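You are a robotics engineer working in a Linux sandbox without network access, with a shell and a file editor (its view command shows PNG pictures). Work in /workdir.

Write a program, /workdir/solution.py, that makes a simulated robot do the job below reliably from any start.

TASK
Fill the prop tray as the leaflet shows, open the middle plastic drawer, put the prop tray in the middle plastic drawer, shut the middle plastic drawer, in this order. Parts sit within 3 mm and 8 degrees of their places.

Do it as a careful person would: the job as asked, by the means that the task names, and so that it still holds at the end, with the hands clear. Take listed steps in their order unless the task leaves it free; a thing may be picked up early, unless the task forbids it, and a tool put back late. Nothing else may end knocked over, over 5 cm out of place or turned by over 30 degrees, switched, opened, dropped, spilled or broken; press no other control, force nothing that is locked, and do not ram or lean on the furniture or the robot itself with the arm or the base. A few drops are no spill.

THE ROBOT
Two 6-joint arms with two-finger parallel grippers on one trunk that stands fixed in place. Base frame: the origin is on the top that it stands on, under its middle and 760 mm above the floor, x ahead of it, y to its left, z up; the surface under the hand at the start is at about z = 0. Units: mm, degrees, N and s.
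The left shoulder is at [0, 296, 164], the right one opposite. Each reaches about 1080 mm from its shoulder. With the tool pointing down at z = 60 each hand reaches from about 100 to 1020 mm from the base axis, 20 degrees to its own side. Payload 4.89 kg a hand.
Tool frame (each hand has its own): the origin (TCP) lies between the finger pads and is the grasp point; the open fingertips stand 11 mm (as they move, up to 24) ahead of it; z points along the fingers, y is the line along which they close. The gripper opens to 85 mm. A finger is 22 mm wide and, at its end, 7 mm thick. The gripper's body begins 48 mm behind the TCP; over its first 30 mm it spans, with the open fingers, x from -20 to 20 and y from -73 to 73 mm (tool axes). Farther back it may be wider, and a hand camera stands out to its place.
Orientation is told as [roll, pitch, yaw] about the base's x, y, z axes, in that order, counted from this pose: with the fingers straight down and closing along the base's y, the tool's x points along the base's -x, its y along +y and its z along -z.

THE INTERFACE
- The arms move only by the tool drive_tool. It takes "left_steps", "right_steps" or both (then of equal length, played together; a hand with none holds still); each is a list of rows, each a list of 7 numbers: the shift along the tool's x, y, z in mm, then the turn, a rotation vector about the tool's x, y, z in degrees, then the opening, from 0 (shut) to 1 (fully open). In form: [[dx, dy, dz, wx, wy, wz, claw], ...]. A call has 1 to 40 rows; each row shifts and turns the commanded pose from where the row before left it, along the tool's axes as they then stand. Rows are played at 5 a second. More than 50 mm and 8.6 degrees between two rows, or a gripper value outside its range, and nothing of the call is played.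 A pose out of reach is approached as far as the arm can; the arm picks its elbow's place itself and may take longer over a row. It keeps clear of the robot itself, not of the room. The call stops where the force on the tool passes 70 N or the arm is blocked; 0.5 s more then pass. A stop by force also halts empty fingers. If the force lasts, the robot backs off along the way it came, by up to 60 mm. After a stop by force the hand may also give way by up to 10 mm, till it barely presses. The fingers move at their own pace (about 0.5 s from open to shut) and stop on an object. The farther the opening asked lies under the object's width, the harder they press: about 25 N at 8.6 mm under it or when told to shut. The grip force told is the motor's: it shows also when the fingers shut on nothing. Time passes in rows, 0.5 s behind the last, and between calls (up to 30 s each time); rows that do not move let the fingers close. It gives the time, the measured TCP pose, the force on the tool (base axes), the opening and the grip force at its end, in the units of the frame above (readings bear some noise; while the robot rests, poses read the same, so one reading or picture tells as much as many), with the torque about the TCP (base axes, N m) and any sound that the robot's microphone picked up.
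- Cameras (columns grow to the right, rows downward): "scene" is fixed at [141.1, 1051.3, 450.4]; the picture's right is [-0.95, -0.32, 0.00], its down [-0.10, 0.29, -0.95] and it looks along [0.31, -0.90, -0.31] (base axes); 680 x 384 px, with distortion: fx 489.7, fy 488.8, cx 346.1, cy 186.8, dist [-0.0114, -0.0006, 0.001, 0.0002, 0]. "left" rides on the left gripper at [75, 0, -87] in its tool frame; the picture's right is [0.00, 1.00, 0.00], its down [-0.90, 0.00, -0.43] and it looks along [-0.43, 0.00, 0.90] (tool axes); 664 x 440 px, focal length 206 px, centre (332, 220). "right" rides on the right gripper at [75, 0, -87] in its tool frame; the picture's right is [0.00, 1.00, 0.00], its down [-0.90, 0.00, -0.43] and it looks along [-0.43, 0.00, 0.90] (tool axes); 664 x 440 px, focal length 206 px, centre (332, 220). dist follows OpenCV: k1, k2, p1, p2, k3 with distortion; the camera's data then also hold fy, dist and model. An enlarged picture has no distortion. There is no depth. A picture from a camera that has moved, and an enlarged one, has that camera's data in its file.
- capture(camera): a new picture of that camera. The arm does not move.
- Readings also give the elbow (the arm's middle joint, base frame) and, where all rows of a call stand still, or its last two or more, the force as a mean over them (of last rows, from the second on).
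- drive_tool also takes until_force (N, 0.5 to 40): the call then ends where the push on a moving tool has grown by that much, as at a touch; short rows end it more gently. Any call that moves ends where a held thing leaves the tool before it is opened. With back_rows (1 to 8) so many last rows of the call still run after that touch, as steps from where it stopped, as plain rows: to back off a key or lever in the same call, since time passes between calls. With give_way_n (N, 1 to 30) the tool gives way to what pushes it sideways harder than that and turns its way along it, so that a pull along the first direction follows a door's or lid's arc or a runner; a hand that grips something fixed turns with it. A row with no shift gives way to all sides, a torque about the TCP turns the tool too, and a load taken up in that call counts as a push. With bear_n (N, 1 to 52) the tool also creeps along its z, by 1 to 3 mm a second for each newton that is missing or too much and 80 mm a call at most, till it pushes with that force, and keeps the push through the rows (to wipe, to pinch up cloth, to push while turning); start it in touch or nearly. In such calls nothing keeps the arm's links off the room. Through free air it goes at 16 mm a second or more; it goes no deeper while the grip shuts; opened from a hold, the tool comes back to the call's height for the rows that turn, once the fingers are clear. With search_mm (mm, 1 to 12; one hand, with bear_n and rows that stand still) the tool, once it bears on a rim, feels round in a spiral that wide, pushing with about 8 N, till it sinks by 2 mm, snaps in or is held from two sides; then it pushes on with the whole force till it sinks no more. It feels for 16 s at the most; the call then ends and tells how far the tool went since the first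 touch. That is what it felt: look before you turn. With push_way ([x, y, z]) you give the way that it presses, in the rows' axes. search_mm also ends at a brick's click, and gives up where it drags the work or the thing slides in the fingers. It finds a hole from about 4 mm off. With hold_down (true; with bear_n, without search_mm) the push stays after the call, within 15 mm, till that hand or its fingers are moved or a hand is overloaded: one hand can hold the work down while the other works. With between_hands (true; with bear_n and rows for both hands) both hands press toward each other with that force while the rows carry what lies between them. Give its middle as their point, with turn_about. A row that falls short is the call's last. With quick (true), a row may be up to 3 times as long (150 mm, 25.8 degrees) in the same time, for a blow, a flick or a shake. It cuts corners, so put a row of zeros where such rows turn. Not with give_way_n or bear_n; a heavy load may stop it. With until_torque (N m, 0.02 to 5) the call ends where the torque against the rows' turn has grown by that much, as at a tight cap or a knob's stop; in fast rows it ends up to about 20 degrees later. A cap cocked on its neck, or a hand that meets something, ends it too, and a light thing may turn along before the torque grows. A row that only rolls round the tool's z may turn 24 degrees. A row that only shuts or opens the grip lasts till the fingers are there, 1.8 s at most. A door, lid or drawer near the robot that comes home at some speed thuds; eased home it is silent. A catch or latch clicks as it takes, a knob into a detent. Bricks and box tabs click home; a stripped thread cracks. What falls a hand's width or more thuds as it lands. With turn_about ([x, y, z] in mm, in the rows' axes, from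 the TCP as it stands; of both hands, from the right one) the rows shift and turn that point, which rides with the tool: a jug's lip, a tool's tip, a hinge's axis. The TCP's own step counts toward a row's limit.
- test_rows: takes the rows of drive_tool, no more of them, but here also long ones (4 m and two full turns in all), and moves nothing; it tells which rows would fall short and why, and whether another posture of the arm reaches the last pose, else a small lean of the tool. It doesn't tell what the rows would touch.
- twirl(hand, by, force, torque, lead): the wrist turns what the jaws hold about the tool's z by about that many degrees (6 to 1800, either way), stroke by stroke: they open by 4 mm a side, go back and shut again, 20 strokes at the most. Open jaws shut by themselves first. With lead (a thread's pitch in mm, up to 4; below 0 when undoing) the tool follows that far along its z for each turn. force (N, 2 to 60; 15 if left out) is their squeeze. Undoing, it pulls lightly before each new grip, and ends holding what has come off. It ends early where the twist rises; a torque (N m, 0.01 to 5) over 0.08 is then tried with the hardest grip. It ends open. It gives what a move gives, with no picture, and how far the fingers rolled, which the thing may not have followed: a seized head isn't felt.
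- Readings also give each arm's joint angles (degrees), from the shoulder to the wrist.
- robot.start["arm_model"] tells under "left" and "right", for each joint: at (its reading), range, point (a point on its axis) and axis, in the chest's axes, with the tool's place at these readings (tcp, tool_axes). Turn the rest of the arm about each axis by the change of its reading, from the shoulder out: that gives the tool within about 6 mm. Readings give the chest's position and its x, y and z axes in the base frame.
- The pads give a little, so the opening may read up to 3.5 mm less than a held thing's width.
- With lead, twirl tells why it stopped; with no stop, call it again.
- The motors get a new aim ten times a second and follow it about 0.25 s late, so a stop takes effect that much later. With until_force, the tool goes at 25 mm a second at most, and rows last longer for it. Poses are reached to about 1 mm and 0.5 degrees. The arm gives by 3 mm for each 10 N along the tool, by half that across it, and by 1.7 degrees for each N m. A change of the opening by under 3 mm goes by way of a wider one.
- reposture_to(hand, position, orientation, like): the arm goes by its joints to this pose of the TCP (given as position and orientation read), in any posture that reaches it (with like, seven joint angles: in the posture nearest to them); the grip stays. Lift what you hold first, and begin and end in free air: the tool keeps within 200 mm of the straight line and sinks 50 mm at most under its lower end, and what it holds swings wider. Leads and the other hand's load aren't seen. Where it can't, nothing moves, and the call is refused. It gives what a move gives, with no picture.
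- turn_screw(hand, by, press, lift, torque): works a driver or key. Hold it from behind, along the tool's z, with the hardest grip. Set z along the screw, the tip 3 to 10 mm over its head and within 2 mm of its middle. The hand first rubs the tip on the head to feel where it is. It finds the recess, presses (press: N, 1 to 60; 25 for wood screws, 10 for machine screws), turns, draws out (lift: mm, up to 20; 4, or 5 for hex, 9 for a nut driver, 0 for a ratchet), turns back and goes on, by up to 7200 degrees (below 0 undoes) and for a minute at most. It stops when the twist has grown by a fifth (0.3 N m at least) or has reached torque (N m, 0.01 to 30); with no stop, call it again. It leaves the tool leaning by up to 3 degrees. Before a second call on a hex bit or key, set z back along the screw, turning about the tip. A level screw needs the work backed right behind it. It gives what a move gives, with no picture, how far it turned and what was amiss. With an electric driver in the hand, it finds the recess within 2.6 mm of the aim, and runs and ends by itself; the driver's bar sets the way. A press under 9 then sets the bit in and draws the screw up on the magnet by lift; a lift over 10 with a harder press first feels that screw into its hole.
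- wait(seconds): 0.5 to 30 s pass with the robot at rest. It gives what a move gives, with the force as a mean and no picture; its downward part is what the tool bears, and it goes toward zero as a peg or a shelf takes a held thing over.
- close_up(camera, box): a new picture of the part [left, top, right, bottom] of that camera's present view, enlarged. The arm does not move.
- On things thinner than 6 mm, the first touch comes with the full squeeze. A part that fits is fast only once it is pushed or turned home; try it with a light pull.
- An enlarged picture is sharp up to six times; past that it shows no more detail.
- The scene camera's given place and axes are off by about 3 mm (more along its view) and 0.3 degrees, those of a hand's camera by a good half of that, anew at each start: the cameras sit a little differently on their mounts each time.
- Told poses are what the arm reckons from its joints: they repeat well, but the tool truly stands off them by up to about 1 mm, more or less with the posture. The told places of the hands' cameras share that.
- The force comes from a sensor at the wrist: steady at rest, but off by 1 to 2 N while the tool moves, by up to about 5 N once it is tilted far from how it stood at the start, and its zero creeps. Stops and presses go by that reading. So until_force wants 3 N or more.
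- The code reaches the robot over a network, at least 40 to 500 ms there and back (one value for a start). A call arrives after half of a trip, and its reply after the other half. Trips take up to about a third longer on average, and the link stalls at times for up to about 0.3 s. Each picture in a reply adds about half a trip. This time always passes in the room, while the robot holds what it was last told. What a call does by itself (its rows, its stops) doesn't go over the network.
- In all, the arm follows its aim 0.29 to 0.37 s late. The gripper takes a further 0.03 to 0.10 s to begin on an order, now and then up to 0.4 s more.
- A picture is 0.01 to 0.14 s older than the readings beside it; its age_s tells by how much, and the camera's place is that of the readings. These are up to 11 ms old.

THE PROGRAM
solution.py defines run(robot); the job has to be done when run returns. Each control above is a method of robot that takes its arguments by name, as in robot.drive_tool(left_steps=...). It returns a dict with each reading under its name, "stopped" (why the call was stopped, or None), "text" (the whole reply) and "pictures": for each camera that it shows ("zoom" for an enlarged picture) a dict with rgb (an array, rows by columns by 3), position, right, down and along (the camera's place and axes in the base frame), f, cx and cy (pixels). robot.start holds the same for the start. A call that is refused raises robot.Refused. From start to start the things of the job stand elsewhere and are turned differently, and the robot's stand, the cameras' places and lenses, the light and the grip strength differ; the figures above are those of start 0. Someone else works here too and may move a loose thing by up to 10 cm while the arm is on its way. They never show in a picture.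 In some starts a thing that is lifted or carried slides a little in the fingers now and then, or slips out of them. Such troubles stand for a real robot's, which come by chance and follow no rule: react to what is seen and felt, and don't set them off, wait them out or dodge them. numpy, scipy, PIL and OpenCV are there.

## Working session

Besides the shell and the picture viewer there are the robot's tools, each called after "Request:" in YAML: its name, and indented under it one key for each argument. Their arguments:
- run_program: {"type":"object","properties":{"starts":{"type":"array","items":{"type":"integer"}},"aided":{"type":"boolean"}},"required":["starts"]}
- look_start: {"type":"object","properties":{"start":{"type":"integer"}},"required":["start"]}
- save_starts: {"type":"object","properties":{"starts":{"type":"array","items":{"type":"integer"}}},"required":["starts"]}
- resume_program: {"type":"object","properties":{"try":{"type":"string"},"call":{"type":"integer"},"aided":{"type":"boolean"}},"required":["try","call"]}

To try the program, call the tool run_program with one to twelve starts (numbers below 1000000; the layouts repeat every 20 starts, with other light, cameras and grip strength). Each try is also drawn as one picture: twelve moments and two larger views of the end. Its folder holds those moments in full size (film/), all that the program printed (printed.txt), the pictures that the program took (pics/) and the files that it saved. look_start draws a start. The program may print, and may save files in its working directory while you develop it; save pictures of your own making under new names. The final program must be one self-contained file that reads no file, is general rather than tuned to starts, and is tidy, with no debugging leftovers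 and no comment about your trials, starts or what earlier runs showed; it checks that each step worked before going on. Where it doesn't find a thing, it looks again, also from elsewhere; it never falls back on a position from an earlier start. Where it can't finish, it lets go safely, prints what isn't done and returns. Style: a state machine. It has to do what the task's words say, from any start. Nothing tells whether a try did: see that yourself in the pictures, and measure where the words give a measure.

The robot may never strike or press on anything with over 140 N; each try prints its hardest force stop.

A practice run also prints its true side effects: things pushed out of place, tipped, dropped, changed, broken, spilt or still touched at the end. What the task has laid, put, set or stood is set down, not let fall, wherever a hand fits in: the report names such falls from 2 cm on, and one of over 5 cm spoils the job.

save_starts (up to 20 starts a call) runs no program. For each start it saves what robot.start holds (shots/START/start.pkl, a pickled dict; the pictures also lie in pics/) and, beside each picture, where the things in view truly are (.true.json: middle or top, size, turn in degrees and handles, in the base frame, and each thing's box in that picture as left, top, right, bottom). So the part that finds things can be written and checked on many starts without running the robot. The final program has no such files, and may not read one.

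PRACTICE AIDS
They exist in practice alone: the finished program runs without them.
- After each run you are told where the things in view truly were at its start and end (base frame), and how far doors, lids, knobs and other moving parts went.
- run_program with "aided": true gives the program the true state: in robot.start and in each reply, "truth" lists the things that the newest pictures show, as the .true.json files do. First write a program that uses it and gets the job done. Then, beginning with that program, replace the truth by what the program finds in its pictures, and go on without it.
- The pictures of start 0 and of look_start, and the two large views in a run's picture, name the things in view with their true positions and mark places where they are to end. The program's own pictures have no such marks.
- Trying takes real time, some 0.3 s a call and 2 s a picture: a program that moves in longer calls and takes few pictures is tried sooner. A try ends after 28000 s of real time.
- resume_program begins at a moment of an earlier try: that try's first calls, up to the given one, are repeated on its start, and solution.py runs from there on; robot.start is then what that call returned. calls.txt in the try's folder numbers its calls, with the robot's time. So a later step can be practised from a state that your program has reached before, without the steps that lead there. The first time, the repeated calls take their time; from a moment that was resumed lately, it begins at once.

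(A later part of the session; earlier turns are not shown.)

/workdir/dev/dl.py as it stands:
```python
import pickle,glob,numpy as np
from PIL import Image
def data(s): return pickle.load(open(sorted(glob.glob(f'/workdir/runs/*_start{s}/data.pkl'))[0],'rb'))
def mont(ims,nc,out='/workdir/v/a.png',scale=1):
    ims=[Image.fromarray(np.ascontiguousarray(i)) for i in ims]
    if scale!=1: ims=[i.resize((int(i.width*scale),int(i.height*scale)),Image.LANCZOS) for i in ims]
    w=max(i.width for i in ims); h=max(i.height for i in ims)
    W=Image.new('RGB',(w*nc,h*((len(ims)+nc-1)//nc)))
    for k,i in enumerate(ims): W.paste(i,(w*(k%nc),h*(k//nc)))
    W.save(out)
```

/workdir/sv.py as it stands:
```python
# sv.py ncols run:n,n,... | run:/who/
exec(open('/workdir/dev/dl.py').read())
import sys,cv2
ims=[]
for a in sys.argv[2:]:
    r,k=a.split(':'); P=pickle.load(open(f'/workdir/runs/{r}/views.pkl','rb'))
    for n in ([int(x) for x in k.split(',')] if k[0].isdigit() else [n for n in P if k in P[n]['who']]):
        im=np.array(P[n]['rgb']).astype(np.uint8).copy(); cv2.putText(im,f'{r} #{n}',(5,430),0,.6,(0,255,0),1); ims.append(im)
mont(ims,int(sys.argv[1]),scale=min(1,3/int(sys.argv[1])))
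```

```bash
cd /workdir && sed -n 471,900p src/50_job.py
```

```text
        else:
            self.feel_to(pose)
        rig.grip(hand, 0)
        if not max(grasp.width - 6, 1.5) < rig.gap(hand) < grasp.width + 5:
            raise Trouble(f"the fingers did not close on the {kind.name}")
        self.grasp = replace(grasp, thing=thing, tool=inverse(thing) @ rig.pose(hand))
        self.missed.pop()
        del self.lost[self.place.kind]
        self.expect_free(rig.move(hand, shift(z=12) @ pose, 6))
        self.expect_free(rig.move(hand, backed_off(shift(z=12) @ pose, 110)))
        self.expect_held()
        return State.PLACE if grasp.direct else State.SET_ASIDE if kind is self.place.kind else State.HAND_OVER

    def tool_in_part(self):
        """Look how the part sits in the fingers now.  Returns the tool's pose in its frame."""
        rig, kind, tool = self.rig, self.grasp.kind, self.grasp.tool
        view = rig.look(self.hand, bounds(kind, rig.pose(self.hand) @ inverse(tool), 12))
        thing = view.tool @ inverse(tool)
        if kind in DIVIDERS:
            fit = fit_outline([view], kind.hulls, "redness", thing, (10, 0.3, 0, 0, 0, 0.3), 5, within=0.6)
        else:
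            fit = fit_part([view], kind, thing, (4, 1, 1, 0, 1, 4))
            if fit.support > 0.6 and abs((fit.pose - thing)[2, 3]) > 4.5:
                return inverse(fit.pose) @ view.tool
            fit = fit_part([view], kind, thing, (4, 1, 0, 0, 0, 4))
        print("   held", kind.name, np.round([*(inverse(thing) @ fit.pose)[:3, 3], *rotation_of(inverse(thing) @ fit.pose), fit.support, fit.seen], 2))
        slide = inverse(thing) @ fit.pose if fit.support > 0.5 else np.eye(4)
        along = tool[:3, 0] @ slide[:3, 3]
        if kind not in DIVIDERS and abs(along) < 2:  # hardly more than the picture is sure of
            along *= 0.4
        return inverse(shift(*along * tool[:3, 0]) @ turn(z=yaw_of(slide))) @ tool

    def put_in_place(self):
        grasp, kind, rig, hand, scene = self.grasp, self.grasp.kind, self.rig, self.hand, self.scene
        way = self.way_to_tray(grasp, rig.aim[hand])
        if way is None:
            raise Trouble(f"no way to the tray with the {kind.name}")
        route, place = way
        self.expect_free(rig.follow(hand, route))
        self.locate_tray([bounds(kind, rig.pose(hand) @ inverse(grasp.tool), 3)])
        self.expect_free(rig.move(hand, shift(z=62) @ scene.tray @ place @ grasp.tool))
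        self.expect_held()
        tool = self.tool_in_part()
        if kind in DIVIDERS:
            self.slot_in(scene.tray @ place, tool)
        else:
            pose = self.clear_of_dividers(scene.tray @ place @ shift(-kind.settle) @ tool, rig.gap(hand) + 3.3)
            self.come_down(pose, (26, 9))
            self.set_down(pose)
        scene.filled[self.place] = np.eye(4)
        return State.INSPECT

    def clear_of_dividers(self, pose, gap):
        """The pose, raised until the sloping backs of fingers that are so far apart keep off the dividers."""
        lowest = self.scene.tray[2, 3] + 24.8 - 1.27 * max(0, (CELL_WIDTH - gap) / 2 - 8.2)
        return shift(z=max(0, lowest + tip_reach(self.place.kind.width) - pose[2, 3])) @ pose

    def slot_in(self, target, tool):
        """Dip one end of a divider into its slot, slide it against the wall, level it and push it home."""
        rig, hand = self.rig, self.hand
        way = np.sign(tool[0, 0])
        corner = shift(way * self.grasp.kind.size[0] / 2, 0, -10)
        dip = way * np.degrees(7 / self.grasp.kind.size[0])

        def pose(back, height, lean, aside=0.0):
            return target @ corner @ shift(-way * back, aside, height) @ turn(y=lean) @ inverse(corner) @ tool

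        self.come_down(pose(2, 0, dip), (45, 33))
        for aside in (0, 1.3, -1.3):
            self.feel_to(pose(2, 24, dip, aside), force=10)
            if not rig.move(hand, pose(2, 15, dip, aside), 2, until_force=4):
                break
        else:
            raise Trouble("the divider does not find its slot")
        self.expect_free(rig.move(hand, pose(0.7, 14.7, dip, aside), 1))
        self.expect_free(rig.move(hand, pose(-0.5, 14.4, dip, aside), 1))
        self.feel_to(pose(-0.8, 8, dip, aside), 1.5, 5)
        rig.move(hand, pose(-0.3, -2, 0, aside), 1.2, until_force=6)
        depth = (rig.pose(hand) - pose(0, 0, 0))[2, 3]
        print("   depth", round(depth, 2), aside)
        if depth > 8:
            raise Trouble("the divider does not go into its slots")
        self.let_go(10)
        if abs(depth) > 1.2:  # it may have slid in the fingers
            top = target @ tips_on(self.place.kind, tool)
            rig.grip(hand, 0)
            depth = self.touch_down(top, 8)
            print("   tamped", round(depth, 2))
            self.expect_free(rig.move(hand, shift(z=50) @ top))
            if depth > 1.5:
                self.lost[self.place.kind] = target[:3, 3]
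                raise Trouble("the divider does not go home")

    def adjust(self):
        """Take hold of a toy that lies off its place, and shift it there."""
        rig, hand, kind = self.rig, self.hand, self.place.kind
        self.nudges[self.place] += 1
        target, miss = self.scene.tray @ self.place.pose, self.scene.filled[self.place]
        print(f"ADJUST: {kind.name}", np.round([*miss[:2, 3], yaw_of(miss)], 1))
        tools = sorted((tool_on(kind, spin) for spin in (0, 180)), key=lambda tool: askew(target @ tool, rig.pose(hand)))
        gap = kind.width + 6
        tool = next((tool for tool in tools if self.can_bring(hand, shift(z=62) @ target @ tool, gap)), tools[0])
        if kind is BAR:
            top = tips_on(kind, tool)
            self.drag(target @ miss @ top, target @ top)
            return State.INSPECT
        start = self.clear_of_dividers(target @ miss @ tool, CELL_WIDTH)
        self.bring(hand, shift(z=62) @ start, gap)
        self.come_down(start, (26, 0))
        rig.grip(hand, kind.width - 5)
        end = at_height(target @ tool, start[2, 3])
        self.expect_free(rig.move(hand, shift(z=4) @ start, 2))
        self.come_down(end, (4,))
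        self.set_down(end)
        return State.INSPECT

    # ---- the drawer

    def drawer_tool(self, point, reach, gap, twists):
        """A hand that can go with this point of the drawer all the way, and its pose with the drawer shut."""
        options = []
        for hand in HANDS:
            room = self.free_room(hand, gap, without=("handle", "drawer"))
            for slope, skew, twist in itertools.product((20, 30, 40, 50), range(-40, 41, 10), twists):
                tool = point @ turn(y=slope) @ turn(z=skew) @ turn(y=-90) @ DOWN @ turn(z=twist) @ shift(z=-reach)
                least = min(room.clearance(self.scene.cabinet @ shift(-out) @ tool @ shift(z=-back))
                            for out, back in ((5, 0), (0, 40), (70, 0), (140, 0), (TRAVEL, 0), (TRAVEL, 40)))
                if least > 4:
                    options.append((2 * slope + abs(skew) - min(least, 20), hand, tool))
        if not options:
            raise Trouble("the drawer is out of reach")
        return min(options, key=lambda option: option[0])[1:]

    def open_drawer(self):
        rig = self.rig
        self.locate_cabinet()
        hand, tool = self.drawer_tool(PULL_POINT, 17, 38, (90, -90))
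        start = self.scene.cabinet @ shift(-self.scene.drawer_out) @ tool
        self.bring(hand, start @ shift(z=-40), 38)
        self.feel_to(start)
        rig.grip(hand, 0)
        stopped = "the fingers did not close on the drawer's handle alone"
        if 3 < rig.gap(hand) < 15:
            stopped = rig.glide(hand, [self.scene.cabinet @ shift(-TRAVEL, 0, -0.5) @ tool], 5, until_force=15)
            self.scene.drawer_out = max(0, -(inverse(self.scene.cabinet) @ rig.pose(hand) @ inverse(tool))[0, 3])
        rig.grip(hand, 38)
        self.expect_free(rig.move(hand, rig.aim[hand] @ shift(z=-40)) or stopped)
        return State.STOW

    def locate_drawer(self):
        """Look into the open drawer.  Returns where it stands."""
        drawer = self.scene.cabinet @ shift(-self.scene.drawer_out)
        self.hover(apply(drawer, [(35, 0, 330)]), yaw_of(drawer) + np.array([0, 30, -30]))
        fit = fit_outline([self.rig.look(self.hand)], (DRAWER_RIM, HANDLE), "pale", drawer, reach=20,
                          hidden=[apply(self.scene.cabinet, box((-25, 330), (-135, 135), (0, 287)))])
        print("   drawer", np.round([*(inverse(drawer) @ fit.pose)[:2, 3], yaw_of(inverse(drawer) @ fit.pose), fit.support], 2))
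        self.scene.drawer_out = -(inverse(self.scene.cabinet) @ fit.pose)[0, 3] if fit.support > 0.5 else self.handle_out()
        if self.scene.drawer_out < TRAVEL - 10 or fit.support <= 0.5:
            raise Trouble("the drawer is not open")
        return fit.pose

    def handle_out(self):
        """How far the middle handle stands out from the others, seen from straight over them."""
        self.locate_cabinet()
        view = self.rig.look(self.hand, apply(self.scene.cabinet, box((-self.scene.drawer_out - 50, 20), (-60, 60), (176,))))
        outs = np.arange(-10, self.scene.drawer_out + 40, 0.25)
        lines = apply(self.scene.cabinet, box(HANDLE[:, 0].min() - outs, (-4, 0, 4), (176,))).reshape(len(outs), 3, 3)
        plastic = np.median(view.sample(view.paint("pale"), view.project(lines)), axis=1) > 0.5
        print("   handle out", outs[plastic.argmin()])
        return max(0.0, outs[plastic.argmin()])

    def stow(self):
        """Carry the tray into the drawer, if possible with the toys that roll at the front, within reach."""
        rig, scene, drawer = self.rig, self.scene, self.locate_drawer()
        body = balls(box(np.linspace(-92, 92, 7), np.linspace(-74, 74, 6), (15, 40)), 15)
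        for spin, hand in itertools.product((90, -90), (self.hand, OTHER[self.hand])):
            tool = TRAY_TAB @ turn(z=spin) @ DOWN @ shift(z=-tip_reach(6))
            end = drawer @ TRAY_STOWED @ turn(z=-spin)
            above = shift(*-28 * drawer[:2, 0], 85) @ end
            lookout = self.over_tray(lean_and_twist(scene.tray @ tool)[1])
            room = self.free_room(hand, 6, load=moved(inverse(tool), body))
            route = room.route(shift(z=20) @ scene.tray @ tool, above @ tool)
            if (route and self.can_bring(hand, lookout)
                    and self.free_room(hand, 22, without=("drawer",)).allows([scene.tray @ tool, end @ tool], 3)):
                break
        else:
            raise Trouble("no hand can take the tray to the drawer")
        self.bring(hand, lookout)
        planned = scene.tray
        self.locate_tray()
        if apart(planned, scene.tray) > 4 or askew(planned, scene.tray) > 2:
            return State.INSPECT
        rig.opening[hand] = 20
        self.expect_free(rig.move(hand, shift(z=40) @ scene.tray @ tool, 12))
        self.come_down(scene.tray @ tool, (15, 0))
        rig.grip(hand, 0)
        if not 3 < rig.gap(hand) < 10:
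            raise Trouble("the fingers did not close on the tray's tab")
        self.carry_tray([shift(z=20) @ rig.aim[hand], *route], end)
        return State.INSPECT

    def carry_tray(self, route, end):
        """Take the tray along a route and set it down at the end pose, or back where it stood if it meets something."""
        rig, scene, hand = self.rig, self.scene, self.hand
        tool = inverse(scene.tray) @ rig.pose(hand)
        stopped = rig.glide(hand, route, 5)
        if not stopped:
            carried = rig.pose(hand) @ inverse(tool)
            fit = fit_tray([rig.look(hand)], carried, self.tall_toys(carried), (0.5, 3, 8, 3, 0, 0.5))
            print("   carried", np.round([*(inverse(carried) @ fit.pose)[:3, 3], *rotation_of(inverse(carried) @ fit.pose), fit.support, fit.seen], 2))
            if fit.support > 0.7:
                tool = inverse(fit.pose) @ rig.pose(hand)
            route.append(shift(z=72) @ end @ tool)
            stopped = rig.glide(hand, [route[-1], shift(z=18) @ end @ tool], 5, until_force=5)
        if stopped and rig.holds(hand):
            rig.glide(hand, route[np.argmin([apart(pose, rig.pose(hand)) for pose in route])::-1], 5)
        elif length((rig.pose(hand) - end @ tool)[:2, 3]) < 35:
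            scene.tray, self.stowed = end, True
        if rig.holds(hand):
            rig.move(hand, shift(z=-5) @ scene.tray @ tool, 1, until_force=4)
        print("   stowed", (inverse(end @ tool) @ rig.pose(hand))[:3, 3])
        self.let_go(12)
        self.expect_free(stopped)

    def shut_drawer(self):
        """Push the drawer home with shut fingers, so slowly that nothing in it rolls."""
        rig = self.rig
        hand, tool = self.drawer_tool(PUSH_POINT, tip_reach(0), 0, (0, 90, -90, 180))
        self.bring(hand, self.scene.cabinet @ shift(-self.scene.drawer_out) @ tool @ shift(z=-40), 0)
        for out, step in ((max(self.scene.drawer_out - 8, 14), 2), (14, 4), (0.5 - 1.5 * min(self.visits[State.SHUT], 3), 1)):
            stopped = rig.glide(hand, [self.scene.cabinet @ shift(-out) @ tool], step, until_force=8)
            if stopped:
                break
        self.scene.drawer_out = max(0, -(inverse(self.scene.cabinet) @ rig.pose(hand) @ inverse(tool))[0, 3])
        print("   pushed", (inverse(self.scene.cabinet) @ rig.pose(hand) @ inverse(tool))[:3, 3])
        self.expect_free(rig.move(hand, rig.pose(hand) @ shift(z=-50)))
        self.scene.drawer_out = self.handle_out()
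        if self.scene.drawer_out > 3:
            raise Trouble("the drawer is not shut")
        self.shut = True
        return State.WITHDRAW

    # ---- when things go wrong, and the end

    def recover(self):
        """Get the hand clear, and choose where to take up the job again."""
        rig, hand = self.rig, self.hand
        if self.grasp is not None:
            if rig.holds(hand):
                self.expect_free(rig.move(hand, backed_off(rig.pose(hand), 110), 6))
                return State.SET_ASIDE
            self.lost[self.place.kind], self.grasp = rig.pose(hand)[:3, 3], None
        self.stray = None
        rig.grip(hand, max(rig.gap(hand) + 4, 8))
        back = rig.pose(hand) @ shift(z=-40 * (rig.pose(hand)[2, 3] < 250))
        rig.glide(hand, [back, at_height(back, max(back[2, 3], 100))], until_force=15)
        self.turn_wrist(hand, False)
        if self.stowed:
            return State.SHUT if self.visits[State.SHUT] or self.visits[State.RECOVER] > 2 else State.INSPECT
        return State.SEARCH if self.place and self.place.kind in self.lost else State.SURVEY

    def search(self):
        """Look from three sides for a part that has fallen or lies amiss; by the cabinet, look under it."""
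        scene, kind, views = self.scene, self.place.kind, []
        spot = shift(*self.lost.pop(kind)[:2])
        twist = lean_and_twist(self.rig.pose(self.hand))[1]
        for side in (-1, 0, 1):
            if scene.under_cabinet(apply(spot, upright((0, 40)))):
                self.bring_camera([spot @ turn(z=yaw_of(scene.cabinet) + side * skew) @ sloped(slope) @ shift(z=-220)
                                   for slope in (35, 45) for skew in (30, 15, 0)])
            else:
                self.hover(apply(spot @ turn(z=40 * self.visits[State.SEARCH] + 120 * side), box((70,), (0,), (200, 290, 380))),
                           twist + np.array([0, 60, -60, 120, -120, 180]))
            views.append(self.rig.look(self.hand, apply(spot, upright((0, 170)))))
        screens = [*scene.screens(), *scene.settled_parts(), *(apply(pose, kind.body) for pose in scene.spares),
                   apply(scene.tray, TAB_BODY)]
        self.stray = find_stray(views, kind, spot[:3, 3], screens)
        scene.views = scene.views[:8] + views
        return State.PICK if self.stray else State.SURVEY

    def draw_out(self):
        """Pinch the end of a part under the cabinet and draw it forward.  Flatter fingers get deeper under it."""
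        rig, (kind, thing), cabinet = self.rig, self.stray, self.scene.cabinet
        self.lost[self.place.kind] = thing[:3, 3]
        x, y, _ = np.array(kind.size) / 2
        edge, corners = (apply(inverse(cabinet) @ thing, frame((-x, x), (-y, y), 0, count)) for count in (60, 2))
        end = np.sort(corners[:, 0])[1]
        slope, depth, pull = (22.5, min(end + 10, 33), 40) if end > 10 else (43, min(end + 14, 15), 70)
        if end > depth:
            raise Trouble(f"the {kind.name} lies too far under the cabinet")
        sides = edge[edge[:, 0] < depth + 3, 1]
        gap, tips = min(np.ptp(sides) + 7, FULL_GAP), cabinet @ shift(depth, sides.min() + np.ptp(sides) / 2, 10)
        pose, steep = (tips @ sloped(angle) @ shift(z=-tip_reach(gap)) for angle in (slope, 43))
        out = shift(*-pull * cabinet[:3, 0])
        above = shift(z=70) @ out @ pose @ shift(z=-40)
        hand = max(HANDS, key=lambda hand: self.free_room(hand, gap).clearance(out @ steep))
        print("   draw", hand, slope, round(end, 1), round(gap))
        self.turn_wrist(hand, slope < 40)
        self.bring(hand, above, gap)
        self.come_down(out @ pose, (10, 5))
        rig.move(hand, shift(z=-4) @ out @ pose, 0.3, until_force=4)
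        pose = at_height(pose, rig.pose(hand)[2, 3] + slope / 25)
        rig.move(hand, shift(z=2) @ out @ pose)
        self.feel_to(shift(*UP - 8 * cabinet[:3, 0]) @ pose, 2, 10)
        rig.move(hand, pose, 0.6, until_force=8)
        print("   short by", (inverse(cabinet) @ (pose - rig.pose(hand)))[:3, 3])
        if apart(pose, rig.pose(hand)) > max(2, depth - end - 4):
            raise Trouble(f"the fingers do not get round the {kind.name}")
        rig.grip(hand, kind.width - 4)
        rig.move(hand, shift(z=2) @ out @ pose, 2, until_force=15)
        self.lost[self.place.kind] = (thing + rig.pose(hand) - pose)[:3, 3]
        rig.grip(hand, gap)
        self.feel_to(above, force=10)
        self.turn_wrist(hand, False)
        return State.SEARCH

    def slide_clear(self):
        """Slide a flat part to where the fingers can get round it."""
        (kind, thing), scene = self.stray, self.scene
        self.lost[self.place.kind] = thing[:3, 3]
        fittings, (x, y, _) = scene.fittings(), np.array(kind.size) / 2
        edge = balls(frame((-x, x), (-y, y), 0, 13), 0)
        tools = [tips_on(kind, flat(along * x, across * y, spin) @ DOWN) for across, along, spin
                 in itertools.product((0, 0.6, -0.6), (0, 0.4, -0.4, 0.8, -0.8), (0, 180, 90, 270))]
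        for far, bearing in itertools.product((20, 35, 55, 80, 110), yaw_of(thing) + np.arange(0, 360, 30)):
            way = [thing, *straight(thing, shift(*apply(turn(z=bearing), (far, 0, 0))) @ thing, 5)]
            if (leeway(fittings, edge, way) < min(leeway(fittings, edge, way[:1]), 1) - 1
                    or scene.crowding(apply(way[-1], edge[:, :3]), bounds(kind, thing, 4)) > 2
                    or not any(cost < 190 for cost, _ in self.grasps(kind, way[-1]))):
                continue
            for tool, hand in itertools.product(tools, (self.hand, OTHER[self.hand])):
                poses = [pose @ tool for pose in way]
                if (leeway(fittings, hand_balls(0), poses) > 1.5 and self.free_room(hand, 0).allows(poses)
                        and all(apart(poses[0], old) > 4 for old in self.missed)
                        and self.can_bring(hand, poses[0] @ shift(z=-60), 0)):
                    print("   slide", far, round(bearing), np.round(tool[:2, 3]))
                    self.missed.append(poses[0])
                    self.hand = hand
                    self.drag(poses[0], poses[-1])
                    return State.SEARCH
        raise Trouble(f"the {kind.name} cannot be got at")

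    def meetings(self):
        """Poses in which one hand shows a toppled divider to the other, with the grasp in which that one takes it."""
        grasp, kind, taker = self.grasp, self.place.kind, OTHER[self.hand]
        for x, y, yaw, flip, spin in itertools.product((400, 330, 470), (0, -80, 80), (0, 25, -25), (0, 180), (0, 180)):
            shown = flat(x, y, yaw + 90 - 90 * SIDE[self.hand], 150) @ turn(x=-45)
            pose, thing = shown @ turn(z=flip) @ grasp.tool, shown @ turn(x=90)
            held_at = (inverse(thing) @ pose)[0, 3]
            yield pose, Grasp(taker, kind, thing, tool_on(kind, spin, held_at - np.copysign(48, held_at)), 3, 24)

    def hand_over(self):
        """Pass a divider that is held by its edges to the other hand, which takes it by its faces."""
        rig, giver, load = self.rig, self.hand, self.grasp.load
        for pose, grasp in self.meetings():
            end, room = grasp.thing @ grasp.tool, self.room(grasp.hand, grasp.gap, other_at=pose)
            if (self.free_room(grasp.hand, grasp.gap).allows([end])
                    and self.room(giver, load=load).allows([pose, pose @ shift(z=-90)])
                    and self.room(giver, load=load).route(rig.aim[giver], pose)
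                    and room.route(rig.aim[grasp.hand], end @ shift(z=-80))):
                break
        else:
            raise Trouble("the hands cannot meet")
        self.travel(giver, pose, load)
        rig.grip(grasp.hand, grasp.gap)
        self.travel(grasp.hand, end @ shift(z=-80))
        stopped = rig.move(grasp.hand, end, 5, until_force=5)
        if not stopped:
            rig.grip(grasp.hand, 0)
        if rig.holds(grasp.hand) and rig.gap(grasp.hand) < 6:
            self.hand, self.grasp = grasp.hand, grasp
        idle = OTHER[self.hand]
        rig.grip(idle, 32)
        self.expect_free(rig.move(idle, rig.aim[idle] @ shift(z=-90), 10))
        self.park(idle)
        if self.hand == giver:
            raise Trouble("the other hand did not get the divider")
        return State.SET_ASIDE

    def set_aside(self):
        """Lay a part that is held awkwardly on a free spot, from where it can be taken properly."""
        grasp, kind = self.grasp, self.grasp.kind
        room = self.free_room(self.hand, grasp.width + 10, load=grasp.load)
        rooms = [self.free_room(hand, kind.width + 20) for hand in HANDS]
        proper = [(other, tool) for other in rooms for tool in (tool_on(kind, 0), tool_on(kind, 180))
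                  if self.placings(other, tool)]
        spots = self.scene.free_spots(max(kind.size[0] / 2 + 15, 60), self.rig.pose(self.hand)[:3, 3])
        for spot, extra in itertools.product(spots, (0, 45, -45, 90, -90)):
            thing = flat(*spot[:2], yaw_of(grasp.thing) + extra, kind.size[2] / 2)
            pose = thing @ grasp.tool
            if (room.allows([pose, shift(z=75) @ pose], 25)
                    and any(other.allows([thing @ tool, shift(z=110) @ thing @ tool], 25) for other, tool in proper)
                    and room.route(self.rig.aim[self.hand], shift(z=75) @ pose)):
                self.travel(self.hand, shift(z=75) @ pose, grasp.load)
                self.come_down(pose, (12,))
                self.set_down(shift(z=-4) @ pose if kind in STRIPS else pose)
                self.stray = kind, thing
                return State.PICK
        raise Trouble(f"no free spot for the {kind.name}")

    def withdraw(self):
        """Put down what may still be held, and take the hands away."""
        if self.rig.holds(self.hand):
            self.rig.move(self.hand, at_height(self.rig.aim[self.hand], 20), 4, until_force=4)
            self.let_go(8)
        for hand in (self.hand, OTHER[self.hand]):
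            self.park(hand)
        return State.END


def run(robot):
    Job(robot).run()
```

```bash
cd /workdir && ./lg.sh 036_start43 170 | grep -v '^     off' | tail -95; cat lg.sh; cat dev/wrap.py
```

```text
   state INSPECT
#264 526.3 inspect/go_over_tray/bring/grip r n2  [465.5 -410.7 239.3] [0.0 0.2 57.5] F [0.4 0.2 -0.5] gap 85.2 0.0 
#265 530.1 inspect/go_over_tray/bring/travel r n15  [589.0 -415.3 282.1] [-0.1 0.0 -33.2] F [0.2 0.3 -0.5] gap 85.2 0.1 
#266 pic inspect/locate_tray ('prop tray' [549.0 -390.0 150.0] -123.0 0) ('long divider' [548.0 -340.0 136.0] -123.0 0) ('long divider' [595.0 -371.0 136.0] -123.0 0) ('s
   tray [ 0.11 -2.85 -0.05  0.93  0.8 ]
   sits long divider [ 0.01 -0.89  0.    0.98]
   sits long divider [-0.01 -0.04  0.01  0.99]
   sits short divider [ 0.07 -0.13  0.13  0.95]
   sits eggplant [ 0.28 -3.66 -0.98  0.99]
   sits pepper [-1.19 -0.35  0.53  0.95]
   sits carrot [ 0.06 -3.09 -1.87  0.99]
   sits wooden bar [ 0.98 -0.69 -0.18  0.98]
   sits coffee pod [ 0.22 -1.24  0.    0.63]
   sits lemon [-0.21 -3.65  0.25  1.  ]
   state ADJUST
ADJUST: eggplant [ 0.3 -3.7 -1. ]
#267 532.1 adjust/bring/grip r n2  [588.9 -415.4 282.2] [-0.1 0.0 -33.2] F [0.0 -0.1 -0.6] gap 37.2 0.0 
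#268 535.9 adjust/bring/travel r n15  [559.8 -366.0 232.6] [0.1 -0.1 -123.9] F [0.5 -0.1 -0.7] gap 37.2 0.0 
#269 538.2 adjust/come_down/feel_to r n8 uf5.0 [560.2 -366.1 196.7] [0.0 -0.1 -123.9] F [0.3 -0.3 0.5] gap 37.2 0.1 
#270 540.2 adjust/come_down/feel_to r n6 uf5.0 [560.0 -366.2 170.2] [0.0 -0.1 -123.9] F [0.3 0.1 0.5] gap 37.2 0.0 
#271 541.6 adjust/grip r n2  [560.0 -366.2 170.1] [0.0 -0.1 -124.4] F [0.4 0.0 -0.1] gap 28.8 7.3 
#272 542.9 adjust r n3  [559.1 -366.7 174.3] [0.0 -0.1 -124.4] F [0.3 -0.2 -0.4] gap 28.8 6.7 
#273 543.9 adjust/come_down/feel_to r n1 uf5.0 [563.0 -369.0 174.0] [0.0 -0.1 -123.4] F [0.3 0.0 -0.5] gap 28.8 6.8 
#274 545.5 adjust/set_down r n4 uf3 [563.2 -367.8 171.2] [0.0 -0.1 -122.9] F [0.4 0.0 -0.2] gap 28.8 6.5 
   set [0.07 0.47 0.8 ]
#275 546.6 adjust/set_down/let_go/grip r n2  [563.2 -367.8 171.1] [0.0 -0.1 -122.9] F [0.6 0.3 0.0] gap 32.5 0.0 
#276 549.0 adjust/set_down/let_go r n8  [563.0 -368.3 221.0] [0.1 -0.1 -122.9] F [0.4 -0.1 -0.9] gap 32.5 0.0 
   state INSPECT
#277 550.6 inspect/go_over_tray/bring/grip r n2  [563.0 -368.3 221.0] [0.1 -0.1 -122.9] F [0.5 0.3 -1.1] gap 85.2 0.0 
#278 554.4 inspect/go_over_tray/bring/travel r n15  [586.7 -414.2 282.0] [0.4 -0.3 -32.9] F [-0.1 0.2 -0.2] gap 85.2 0.1 
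#279 pic inspect/locate_tray ('short divider' [491.0 -428.0 136.0] -123.0 0) ('toy eggplant' [571.0 -355.0 142.0] -122.0 15) ('middle plastic drawer' [591.0 -417.0 136.0]
   tray [-0.34  0.16  0.02  0.94  0.78]
   sits long divider [ 0.01 -0.82  0.01  0.98]
   sits long divider [ 0.02  0.04 -0.09  0.98]
   sits short divider [0.04 0.07 0.07 0.89]
   sits eggplant [ 0.14 -0.14  0.16  1.  ]
   sits pepper [-1.17 -0.21  0.37  0.95]
   sits carrot [ 0.02 -3.02 -1.84  0.99]
   sits wooden bar [ 1.09 -0.59 -0.33  0.98]
   sits coffee pod [ 0.28 -1.08 -0.    0.63]
   sits lemon [-0.07 -3.61  0.25  1.  ]
   state ADJUST
ADJUST: carrot [ 0.  -3.  -1.8]
#280 556.2 adjust/bring/grip r n2  [586.7 -414.1 282.0] [0.4 -0.3 -33.0] F [0.1 0.5 -0.3] gap 46.4 0.1 
#281 560.0 adjust/bring/travel r n15  [512.2 -335.1 230.9] [-0.2 -0.1 55.0] F [0.9 -0.1 -0.4] gap 46.4 0.1 
#282 562.4 adjust/come_down/feel_to r n8 uf5.0 [511.9 -334.9 201.4] [-0.1 -0.1 54.9] F [0.5 -0.1 -0.4] gap 46.4 0.0 ROW 8: FORCE
ADJUST: ROW 8: FORCE
   state RECOVER
#283 563.8 recover/grip r n2  [512.3 -334.5 202.1] [-0.1 -0.1 54.9] F [0.6 0.4 -0.3] gap 50.4 0.1 
#284 566.5 recover/glide r n8 uf15 [512.6 -334.1 242.2] [-0.1 -0.1 54.9] F [0.3 0.0 -0.2] gap 50.4 0.1 
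   state INSPECT
#285 567.9 inspect/go_over_tray/bring/grip r n2  [512.6 -334.1 242.2] [-0.1 -0.1 54.9] F [0.4 -0.1 -0.3] gap 85.2 0.1 
#286 571.5 inspect/go_over_tray/bring/travel r n14  [588.1 -412.9 282.1] [-0.3 0.2 -32.6] F [0.0 0.6 -0.4] gap 85.2 0.0 
#287 pic inspect/locate_tray ('prop tray' [548.0 -389.0 150.0] -123.0 0) ('long divider' [546.0 -339.0 136.0] -123.0 0) ('long divider' [594.0 -370.0 136.0] -123.0 0) ('s
   tray [ 0.07 -1.88 -0.03  0.98  0.78]
   sits long divider [ 0.04 -0.88 -0.05  0.98]
   sits long divider [ 0.01 -0.02  0.04  1.  ]
   sits short divider [ 0.06 -0.11 -0.21  0.88]
   sits eggplant [ 0.12 -0.14  0.1   0.98]
   sits pepper [-1.12 -0.25  0.41  0.95]
   sits carrot [ 0.01 -3.04 -1.97  0.99]
   sits wooden bar [ 0.95 -0.59 -0.19  0.98]
   sits coffee pod [ 0.24 -1.13 -0.    0.62]
   sits lemon [-0.19  1.67  0.7   0.98]
   state ADJUST
ADJUST: carrot [ 0. -3. -2.]
#288 573.3 adjust/bring/grip r n2  [588.0 -412.7 282.1] [0.0 0.0 -32.5] F [-0.5 0.5 -0.4] gap 46.4 0.0 
#289 576.9 adjust/bring/travel r n14  [510.7 -333.9 232.1] [0.0 -0.1 55.2] F [0.4 0.1 -0.3] gap 46.4 0.1 
#290 579.2 adjust/come_down/feel_to r n8 uf5.0 [510.9 -334.3 195.5] [0.0 -0.1 55.2] F [1.4 -0.5 0.6] gap 46.0 0.1 
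#291 581.2 adjust/come_down/feel_to r n6 uf5.0 [511.0 -333.8 175.3] [0.0 -0.1 55.2] F [0.2 0.0 -0.1] gap 46.4 0.0 ROW 6: FORCE
ADJUST: ROW 6: FORCE
   state RECOVER
#292 582.4 recover/grip r n2  [511.2 -334.6 175.3] [0.0 -0.1 55.2] F [3.0 -1.4 -0.8] gap 49.6 0.1 
#293 585.1 recover/glide r n8 uf15 [510.8 -334.8 215.4] [0.0 -0.1 55.2] F [-0.1 0.6 -0.3] gap 50.4 0.1 
   state SHUT
#294 588.8 shut_drawer/bring/park/travel r n10  [400.0 -378.8 400.0] [-0.2 -0.1 -0.1] F [0.6 0.6 -0.5] gap 50.4 0.0 
#295 590.2 shut_drawer/bring/grip l n2  [380.2 430.2 398.4] [0.0 0.1 0.0] F [0.4 0.0 0.6] gap 0.0 25.7 
#296 596.8 shut_drawer/bring/travel l n29  [402.2 -281.4 200.2] [-9.6 -69.7 -33.0] F [0.8 0.5 -2.6] gap 0.0 25.6 
#297 603.2 shut_drawer/glide l n28 uf8 [436.0 -311.7 187.4] [-10.2 -70.2 -32.4] F [-0.9 2.4 -1.0] gap 0.0 25.9 
#298 609.1 shut_drawer/glide l n26 uf8 [512.3 -361.7 187.7] [-10.2 -70.1 -32.5] F [-2.1 0.9 -2.9] gap 0.0 25.7 
#299 615.1 shut_drawer/glide l n26 uf8 [588.4 -410.5 187.6] [-10.2 -70.1 -32.4] F [-1.5 1.6 -2.3] gap 0.0 25.0 
#300 619.7 shut_drawer/glide l n19 uf8 [601.0 -418.6 187.2] [-10.3 -70.2 -32.4] F [-3.7 1.8 -1.9] gap 0.0 25.6 
   pushed [ 1.04 -0.69  0.14]
#301 621.2 shut_drawer l n4  [567.9 -387.3 203.2] [-10.3 -70.2 -32.4] F [0.9 -0.2 -2.8] gap 0.0 25.9 
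#302 628.7 cabinet/look_down_front/hover/bring_camera/bring/park/travel l n33  [383.1 429.5 401.0] [0.1 0.2 -0.1] F [1.4 0.0 0.6] gap 0.0 25.8 
#303 630.0 locate_cabinet/look_down_front/hover/bring_camera/bring/grip r n2  [400.1 -378.7 400.0] [-0.2 0.0 0.0] F [0.7 0.6 -0.5] gap 85.2 0.0 
#304 633.0 cate_cabinet/look_down_front/hover/bring_camera/bring/travel r n11  [679.9 -475.0 374.9] [-0.2 0.2 -33.0] F [0.2 0.5 -0.8] gap 85.2 0.1 
#305 pic shut_drawer/handle_out/locate_cabinet/look_down_front ('prop tray' [724.0 -502.0 150.0] -123.0 0) ('long divider' [721.0 -452.0 136.0] -123.0 0) ('long divider' 
   cabinet [-0.38 -0.49  0.19  0.89]
#306 pic shut_drawer/handle_out
   handle out 0.25
   state WITHDRAW
#307 636.4 withdraw/park/travel r n11  [400.0 -379.3 399.6] [-0.1 -0.1 -0.1] F [0.3 0.9 -0.9] gap 85.2 0.0 
Not done: the carrot is not in its place
  cpu 21.991163923000002
#!/bin/sh
sed -e 's/; the commanded pose.*//; s/the force on the tool changed by as much as was asked/FORCE/; s/ T \[[^]]*\]//; s/stopped in row/ROW/; s/ ([a-z]* hand)//; s/{.until_force.: \([0-9.]*\)}/uf\1/; s/, / /g; s/put_in_place/put/; s/[_a-z]*main._run_code.//' /workdir/runs/$1/log.txt | cut -c1-${2:-210}


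# ================= development wrapper
import sys as _sys, pickle as _pickle, traceback as _tb, time as _time
class _Spy:
    def __init__(s, robot):
        s._r = robot; s.start = robot.start; s.Refused = robot.Refused; s.n = 0; s.pics = {}; s.last = robot.start; s.truth = {}
    def __getattr__(s, name):
        f = getattr(s._r, name)
        def call(**kw):
            r = f(**kw); s.n += 1
            who = '/'.join(x.name for x in _tb.extract_stack()[:-1] if x.name not in ('_run_module_as_main','_run_code','rest','look','run','_run','<module>','follow','move','call'))[-60:]
            if 'left_position' in r: s.last = r
            if name == 'drive_tool':
                for h in HANDS:
                    if h + '_steps' in kw:
                        print(f"#{s.n} {r['time_s']} {who} {h[0]} n{len(kw[h+'_steps'])}", {k: v for k, v in kw.items() if 'steps' not in k} or '', r[h+'_position'], r[h+'_orientation'], 'F', r[h+'_contact_force'], 'T', r[h+'_wrist_torque'], 'gap', r[h+'_finger_gap'], r[h+'_grasp_force'], r['stopped'] or '', *[f'{k}:{v}' for k, v in r.items() if 'sound' in k or 'heard' in k], file=_log)
            for k, p in r.get('pictures', {}).items():
                s.pics[s.n] = dict(p, who=who, hand=kw.get('camera'), gap=s.last.get(kw.get('camera', '') + '_finger_gap'), truth=r.get('truth'), mount=getattr(s.job.rig.mount.get(kw.get('camera')),'pose',None), tray=s.job.scene.tray, cabinet=s.job.scene.cabinet, leaflet=s.job.scene.leaflet, rack=s.job.scene.rack, stock={k.name:list(v) for k,v in s.job.scene.stock.items()}, spares=list(s.job.scene.spares), filled=[LEAFLET.index(q) for q in s.job.scene.filled], place=s.job.place and LEAFLET.index(s.job.place), tool=s.job.grasp and s.job.grasp.tool)
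                new = [t for t in r.get('truth') or [] if str(t) not in s.truth and 'inside' not in t['name']]
                for t in new: s.truth[str(t)] = 1
                print(f"#{s.n} pic {who}", *[(t['name'], t['centre'], t.get('yaw', t.get('now')), t.get('tilt')) for t in new], file=_log)
            return r
        return call
class _Tee:
    def write(s, t):
        _log.write(t)
        s.buf = getattr(s, 'buf', '') + t
        if s.buf.endswith('\n'):
            if not s.buf.startswith('  '): _out.write(s.buf[:200].rstrip() + '\n')
            s.buf = ''
    def flush(s): pass
def run(robot):
    global _log, _out
    _log = open('log.txt', 'w'); _out = _sys.stdout; _sys.stdout = _Tee()
    np.set_printoptions(precision=2, suppress=True, linewidth=200)
    spy = _Spy(robot); spy.job = Job(spy); t0 = _time.process_time()
    try:
        globals().get('experiment', Job.run)(spy.job)
    except Exception:
        _tb.print_exc(file=_log); _out.write("CRASH " + repr(_sys.exc_info()[1])[:150])
    print('  cpu', _time.process_time() - t0)
    _sys.stdout = _out; _log.close(); _pickle.dump(spy.pics, open('views.pkl', 'wb'))
```

```bash
cd /workdir && ./lg.sh 036_start43 150 | grep -v '^     off' | grep -n -A42 'state OPEN' | cut -d- -f2- ; for s in 40 41 42 43 44 45 46; do echo == $s; ./lg.sh 036_start$s 150 | grep -E 'carried|stowed|   drawer'; ./lg.sh 036_start$s 150 | grep -A16 '   stowed' | grep -E 'sits|tray \[' | tr '\n' ';' | sed 's/   sits//g; s/  */ /g'; echo; done
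```

```text
366:   state OPEN
#224 402.6 cabinet/look_down_front/hover/bring_camera/bring/park/travel l n20  [379.8 430.0 400.4] [0.0 -0.3 -0.1] F [0.7 0.0 0.8] gap 84.8 0.0 
#225 405.6 cate_cabinet/look_down_front/hover/bring_camera/bring/travel r n11  [680.0 -474.9 375.0] [0.0 0.2 -32.9] F [-0.2 0.3 -0.7] gap 85.2 0.3 
#226 pic open_drawer/locate_cabinet/look_down_front
   cabinet [0.18 0.1  0.07 0.91]
#227 409.3 open_drawer/bring/park/travel r n11  [400.2 -379.5 399.9] [-0.1 0.1 0.0] F [0.4 0.4 -0.7] gap 85.2 0.2 
#228 410.8 open_drawer/bring/grip l n2  [379.9 430.0 400.3] [0.1 -0.3 -0.1] F [0.5 0.4 0.9] gap 38.0 0.0 
#229 418.4 open_drawer/bring/travel l n34  [574.0 -406.6 205.4] [69.9 0.1 -122.8] F [0.2 0.8 -2.2] gap 38.0 0.0 
#230 421.0 open_drawer/feel_to l n9 uf5.0 [606.8 -426.6 192.0] [69.9 0.1 -122.8] F [-0.4 0.3 -2.4] gap 37.6 0.1 
#231 423.5 open_drawer/grip l n2  [607.3 -426.9 191.7] [70.0 0.1 -122.9] F [-0.1 0.1 -3.1] gap 8.4 32.2 
#232 429.1 open_drawer/glide l n24 uf15 [521.2 -371.2 191.9] [70.0 0.0 -122.9] F [1.1 -0.3 -2.7] gap 8.4 32.2 
#233 434.7 open_drawer/glide l n24 uf15 [434.8 -316.0 191.1] [70.1 0.0 -122.8] F [0.9 0.2 -2.9] gap 8.4 31.9 
#234 437.2 open_drawer/grip l n2  [434.6 -315.6 190.6] [70.1 0.0 -122.8] F [0.2 0.5 -2.1] gap 38.0 0.0 
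#235 438.5 open_drawer l n3  [402.8 -295.0 204.6] [70.1 0.0 -122.9] F [0.4 -0.1 -2.4] gap 38.0 0.0 
   state STOW
#236 445.3 stow/locate_drawer/hover/bring_camera/bring/park/travel l n30  [380.0 430.2 398.4] [0.0 0.0 0.0] F [0.7 0.0 0.4] gap 38.0 0.1 
#237 447.7 stow/locate_drawer/hover/bring_camera/bring/travel r n8  [543.2 -386.1 329.9] [0.0 0.0 -32.8] F [-0.2 0.3 -0.3] gap 85.2 0.2 
#238 pic stow/locate_drawer ('middle plastic drawer' [593.0 -419.0 136.0] 203.3 None)
   drawer [ 0.7  -0.02 -0.11  0.87]
#239 451.8 stow/bring/travel r n15  [291.2 -82.4 160.0] [-0.1 -0.1 -82.8] F [0.4 0.0 -0.2] gap 85.2 0.0 
#240 pic stow/locate_tray
   tray [ 0.25 -0.57  0.15  1.    0.78]
#241 454.1 stow r n7  [263.0 -40.0 93.4] [-0.1 -0.1 -82.8] F [0.3 -0.1 -0.1] gap 20.4 0.1 
#242 455.9 stow/come_down/feel_to r n5 uf5.0 [263.1 -40.0 69.6] [-0.1 -0.1 -82.8] F [-0.2 0.6 -0.1] gap 20.4 0.0 
#243 457.4 stow/come_down/feel_to r n4 uf5.0 [263.3 -40.1 54.7] [-0.1 0.0 -82.8] F [0.0 0.0 0.0] gap 20.4 0.0 
#244 458.8 stow/grip r n2  [263.2 -40.1 54.7] [-0.1 0.0 -82.7] F [-0.5 0.0 0.1] gap 6.0 30.8 
#245 464.4 stow/carry_tray/glide r n24  [263.0 -41.4 158.1] [-0.2 0.0 -82.8] F [0.1 0.1 -3.7] gap 6.0 31.6 
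#246 469.9 stow/carry_tray/glide r n24  [263.0 -40.4 262.3] [-0.2 0.0 -82.8] F [0.4 0.4 -3.3] gap 6.0 31.0 
#247 478.1 stow/carry_tray/glide r n37  [385.8 -127.3 262.5] [0.4 -0.1 -66.1] F [-0.5 0.7 -3.0] gap 6.0 30.9 
#248 486.3 stow/carry_tray/glide r n37  [473.6 -250.5 263.3] [0.3 0.0 -49.4] F [-0.1 0.4 -3.7] gap 6.0 31.5 
#249 494.5 stow/carry_tray/glide r n37  [516.1 -395.6 262.0] [0.0 0.1 -33.1] F [0.3 0.0 -3.4] gap 6.0 31.3 
#250 pic stow/carry_tray ('prop tray' [529.0 -377.0 235.0] -123.0 0) ('long divider' [527.0 -327.0 221.0] -123.0 0) ('long divider' [575.0 -358.0 221.
   carried [-0.24  0.64 -0.38 -0.18  0.   -0.12  0.94  0.57]
#251 497.2 stow/carry_tray/glide r n9 uf5 [538.3 -410.6 249.4] [0.0 -0.3 -32.8] F [0.0 0.4 -3.4] gap 6.0 30.9 
#252 500.8 stow/carry_tray/glide r n14 uf5 [538.8 -410.8 195.4] [0.0 -0.3 -32.8] F [0.0 0.1 -3.0] gap 6.0 31.3 
#253 505.9 stow/carry_tray r n24 uf4 [538.7 -410.3 177.3] [0.1 -0.1 -32.9] F [0.4 0.2 -2.5] gap 6.0 30.8 ROW 23: FORCE
   stowed [-0.22  0.16 -0.22]
#254 507.3 stow/carry_tray/let_go/grip r n2  [538.7 -410.3 177.3] [0.1 -0.1 -32.9] F [0.4 0.4 -0.9] gap 18.0 0.1 
#255 509.7 stow/carry_tray/let_go r n8  [538.3 -410.1 227.2] [0.1 -0.1 -32.9] F [0.2 0.3 -1.0] gap 18.0 0.0 
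   state INSPECT
#256 511.3 inspect/go_over_tray/bring/grip r n2  [538.3 -410.1 227.2] [0.1 -0.1 -32.9] F [0.0 0.4 -0.7] gap 85.2 0.0 
#257 513.0 inspect/go_over_tray/bring/travel r n5  [589.6 -414.9 281.7] [0.1 -0.1 -32.9] F [-0.1 0.9 -0.4] gap 85.2 0.0 
#258 pic inspect/locate_tray ('prop tray' [552.0 -391.0 150.0] -123.0 0) ('long divider' [550.0 -341.0 136.0] -123.0 0) ('long divider' [597.0 -373.0 
== 40
   drawer [ 0.57  1.2  -0.18  0.83]
   carried [ 0.35  0.04 -0.2  -0.16  0.   -0.2   0.95  0.57]
   stowed [ 0.11 -0.03 -0.4 ]
 tray [-0.14 -0.14 0.22 1. 0.77]; long divider [ 0.05 -0.6 0. 1. ]; long divider [-0.08 0.2 0.05 0.99]; short divider [-0.01 0.01 0.19 1. ]; eggplant [-0.05 -1.02 -0.27 1. ]; pepper [-0.77 -0.47 0.09 0.95];
== 41
   drawer [ 0.18 -0.39 -0.03  0.87]
   carried [ 0.99 -0.11 -0.67  0.01  0.    0.05  0.89  0.57]
   stowed [ 0.28 -0.29  0.17]
 tray [-1.2 0.25 0.03 0.71 0.76]; long divider [-0.04 -0.21 -0.04 0.99]; long divider [-0.08 0.16 -0.01 0.94]; short divider [ 0.08 -0.04 -0.22 0.96]; eggplant [ 0.13 -0.85 0.59 1. ]; pepper [-0.3 -0.29 -0.33 0.95];
== 42
   drawer [ 0.98 -1.3   0.03  0.81]
   carried [-0.31  0.26 -4.19 -0.23  0.    0.11  0.98  0.55]
   stowed [-0.22  0.07  0.29]
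 tray [ 0.08 -0.57 -0.07 0.87 0.8 ]; long divider [ 0.03 -0.33 -0.09 0.98]; long divider [-0.02 0.04 -0.11 0.97]; short divider [0.07 0.32 0.06 0.98]; eggplant [-0.24 -0.38 0.4 1. ]; pepper [ 1.14 0.42 -1.31 0.95];
== 43
   drawer [ 0.7  -0.02 -0.11  0.87]
   carried [-0.24  0.64 -0.38 -0.18  0.   -0.12  0.94  0.57]
   stowed [-0.22  0.16 -0.22]
 tray [-0.92 -0.08 -0.08 0.95 0.76]; long divider [ 0.04 -0.84 0.05 0.98]; long divider [ 0. -0.06 -0.06 0.97]; short divider [ 0.04 -0.08 0.05 0.95]; eggplant [ 0.12 -0.45 0.05 1. ]; pepper [-1.13 -0.31 0.38 0.95];
== 44
   drawer [ 1.37 -0.48  0.01  0.83]
   stowed [457.89 109.24  41.28]

== 45
   drawer [ 1.66  0.39 -0.05  0.82]
   carried [-0.01 -0.22 -0.68 -0.04  0.   -0.03  0.9   0.57]
   stowed [-0.3  -0.45 -0.02]
 tray [ 0.31 0.57 -0.17 0.86 0.78]; long divider [ 0.05 -0.39 0.01 0.99]; long divider [-0.01 0.04 0.07 0.99]; short divider [ 0.01 0.04 -0.41 0.98]; eggplant [ 0.74 -0.22 -0.08 1. ]; pepper [ 0.22 -0.13 0.57 0.95];
== 46
   drawer [ 1.97  0.34 -0.06  0.86]
   carried [ 0.41  0.87 -0.59 -0.05 -0.    0.11  0.96  0.55]
   stowed [ 0.13 -0.27  0.38]
 tray [ 0.38 -0.09 -0.01 0.94 0.79]; long divider [ 0.03 -0.26 0.23 0.99]; long divider [-0.08 0.44 -0.03 0.99]; short divider [ 0.06 0.22 -0.08 0.99]; eggplant [-0.02 -0.01 0.26 1. ]; pepper [-0.68 -1.16 0.02 0.94];
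```

```bash
cd /workdir && ./lg.sh 036_start43 150 | grep -v '^     off' | sed -n '/^#258/,/^#264/p';  ./lg.sh 036_start43 150 | grep -v '^     off' | grep -B12 'state OPEN';  ./lg.sh 036_start43 1500 | grep -E '^#(258|266|279|287) '; python3 sv.py 2 036_start43:258,266,279,287
```

```text
#258 pic inspect/locate_tray ('prop tray' [552.0 -391.0 150.0] -123.0 0) ('long divider' [550.0 -341.0 136.0] -123.0 0) ('long divider' [597.0 -373.0 
   tray [-0.92 -0.08 -0.08  0.95  0.76]
   sits long divider [ 0.04 -0.84  0.05  0.98]
   sits long divider [ 0.   -0.06 -0.06  0.97]
   sits short divider [ 0.04 -0.08  0.05  0.95]
   sits eggplant [ 0.12 -0.45  0.05  1.  ]
   sits pepper [-1.13 -0.31  0.38  0.95]
   sits carrot [ 0.31 -1.   -0.36  1.  ]
   sits wooden bar [ 1.   -0.74 -0.32  0.98]
   sits coffee pod [ 0.16 -1.22 -0.    0.62]
   sits lemon [-0.18 -3.66  0.13  1.  ]
   state ADJUST
ADJUST: lemon [-0.2 -3.7  0.1]
#259 514.8 adjust/bring/grip r n2  [589.5 -415.0 282.1] [-0.2 0.0 -32.6] F [0.3 0.1 -0.7] gap 57.2 0.1 
#260 518.6 adjust/bring/travel r n15  [465.8 -411.4 229.0] [-0.2 0.2 57.5] F [0.1 0.3 -0.1] gap 57.2 0.1 
#261 521.0 adjust/come_down/feel_to r n8 uf5.0 [466.5 -411.5 200.5] [0.1 0.2 57.5] F [0.8 -0.1 2.8] gap 57.6 0.6 ROW 8: FORCE
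ADJUST: ROW 8: FORCE
   state RECOVER
#262 522.3 recover/grip r n2  [466.3 -411.2 200.1] [0.0 0.2 57.5] F [1.6 -0.4 0.3] gap 61.2 0.0 
#263 524.9 recover/glide r n7 uf15 [465.5 -410.7 239.3] [0.0 0.2 57.5] F [0.3 0.4 -0.2] gap 61.6 0.1 
   state INSPECT
#264 526.3 inspect/go_over_tray/bring/grip r n2  [465.5 -410.7 239.3] [0.0 0.2 57.5] F [0.4 0.2 -0.5] gap 85.2 0.0 
#222 397.4 inspect/go_over_tray/bring/travel l n7  [330.5 -32.0 159.5] [0.1 0.3 8.1] F [-0.1 0.8 0.9] gap 84.8 0.1 
#223 pic inspect/locate_tray ('toy lemon' [215.0 12.0 29.0] -172.0 0)
   tray [-0.11  0.04 -0.01  1.    0.76]
   sits long divider [-0.08 -1.18 -0.1   0.73]
   sits long divider [-0.05  0.23  0.24  1.  ]
   sits short divider [ 0.09  0.06 -0.04  0.97]
   sits eggplant [ 0.28 -0.02 -0.21  0.96]
   sits pepper [-0.71  0.04 -0.1   0.93]
   sits carrot [-0.05 -0.99 -0.22  0.98]
   sits wooden bar [ 0.3  -0.38 -0.39  0.98]
   sits coffee pod [ 0.26  0.01 -0.    0.91]
   sits lemon [-0.57 -1.18  0.79  1.  ]
   state OPEN
#258 pic inspect/locate_tray ('prop tray' [552.0 -391.0 150.0] -123.0 0) ('long divider' [550.0 -341.0 136.0] -123.0 0) ('long divider' [597.0 -373.0 136.0] -123.0 0) ('short divider' [493.0 -429.0 136.0] -123.0 0) ('toy pepper' [623.0 -387.0 149.0] -122.0 0) ('flat wooden bar' [516.0 -445.0 134.0] -123.0 0) ('toy carrot' [525.0 -325.0 146.0] -123.0 0) ('toy eggplant' [574.0 -357.0 142.0] -123.0 0) ('toy lemon' [466.0 -412.0 152.0] -123.0 5) ('coffee pod' [565.0 -477.0 149.0] 104.0 0) ('middle plastic drawer' [593.0 -419.0 136.0] 203.3 None)
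#266 pic inspect/locate_tray ('prop tray' [549.0 -390.0 150.0] -123.0 0) ('long divider' [548.0 -340.0 136.0] -123.0 0) ('long divider' [595.0 -371.0 136.0] -123.0 0) ('short divider' [490.0 -428.0 136.0] -123.0 0) ('toy pepper' [620.0 -386.0 149.0] -122.0 0) ('flat wooden bar' [514.0 -444.0 134.0] -123.0 0) ('toy carrot' [520.0 -322.0 146.0] -123.0 7) ('toy eggplant' [568.0 -353.0 142.0] -123.0 15) ('toy lemon' [463.0 -410.0 152.0] -123.0 5) ('coffee pod' [563.0 -475.0 149.0] 104.0 0) ('middle plastic drawer' [591.0 -417.0 136.0] 206.1 None)
#279 pic inspect/locate_tray ('short divider' [491.0 -428.0 136.0] -123.0 0) ('toy eggplant' [571.0 -355.0 142.0] -122.0 15) ('middle plastic drawer' [591.0 -417.0 136.0] 206.0 None)
#287 pic inspect/locate_tray ('prop tray' [548.0 -389.0 150.0] -123.0 0) ('long divider' [546.0 -339.0 136.0] -123.0 0) ('long divider' [594.0 -370.0 136.0] -123.0 0) ('short divider' [489.0 -427.0 136.0] -123.0 0) ('toy pepper' [619.0 -385.0 149.0] -122.0 0) ('flat wooden bar' [513.0 -443.0 134.0] -123.0 0) ('toy carrot' [519.0 -321.0 146.0] -123.0 7) ('toy eggplant' [570.0 -354.0 142.0] -122.0 15) ('toy lemon' [467.0 -412.0 152.0] -123.0 8) ('coffee pod' [562.0 -474.0 149.0] 104.0 0) ('middle plastic drawer' [589.0 -416.0 136.0] 208.1 None)
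```

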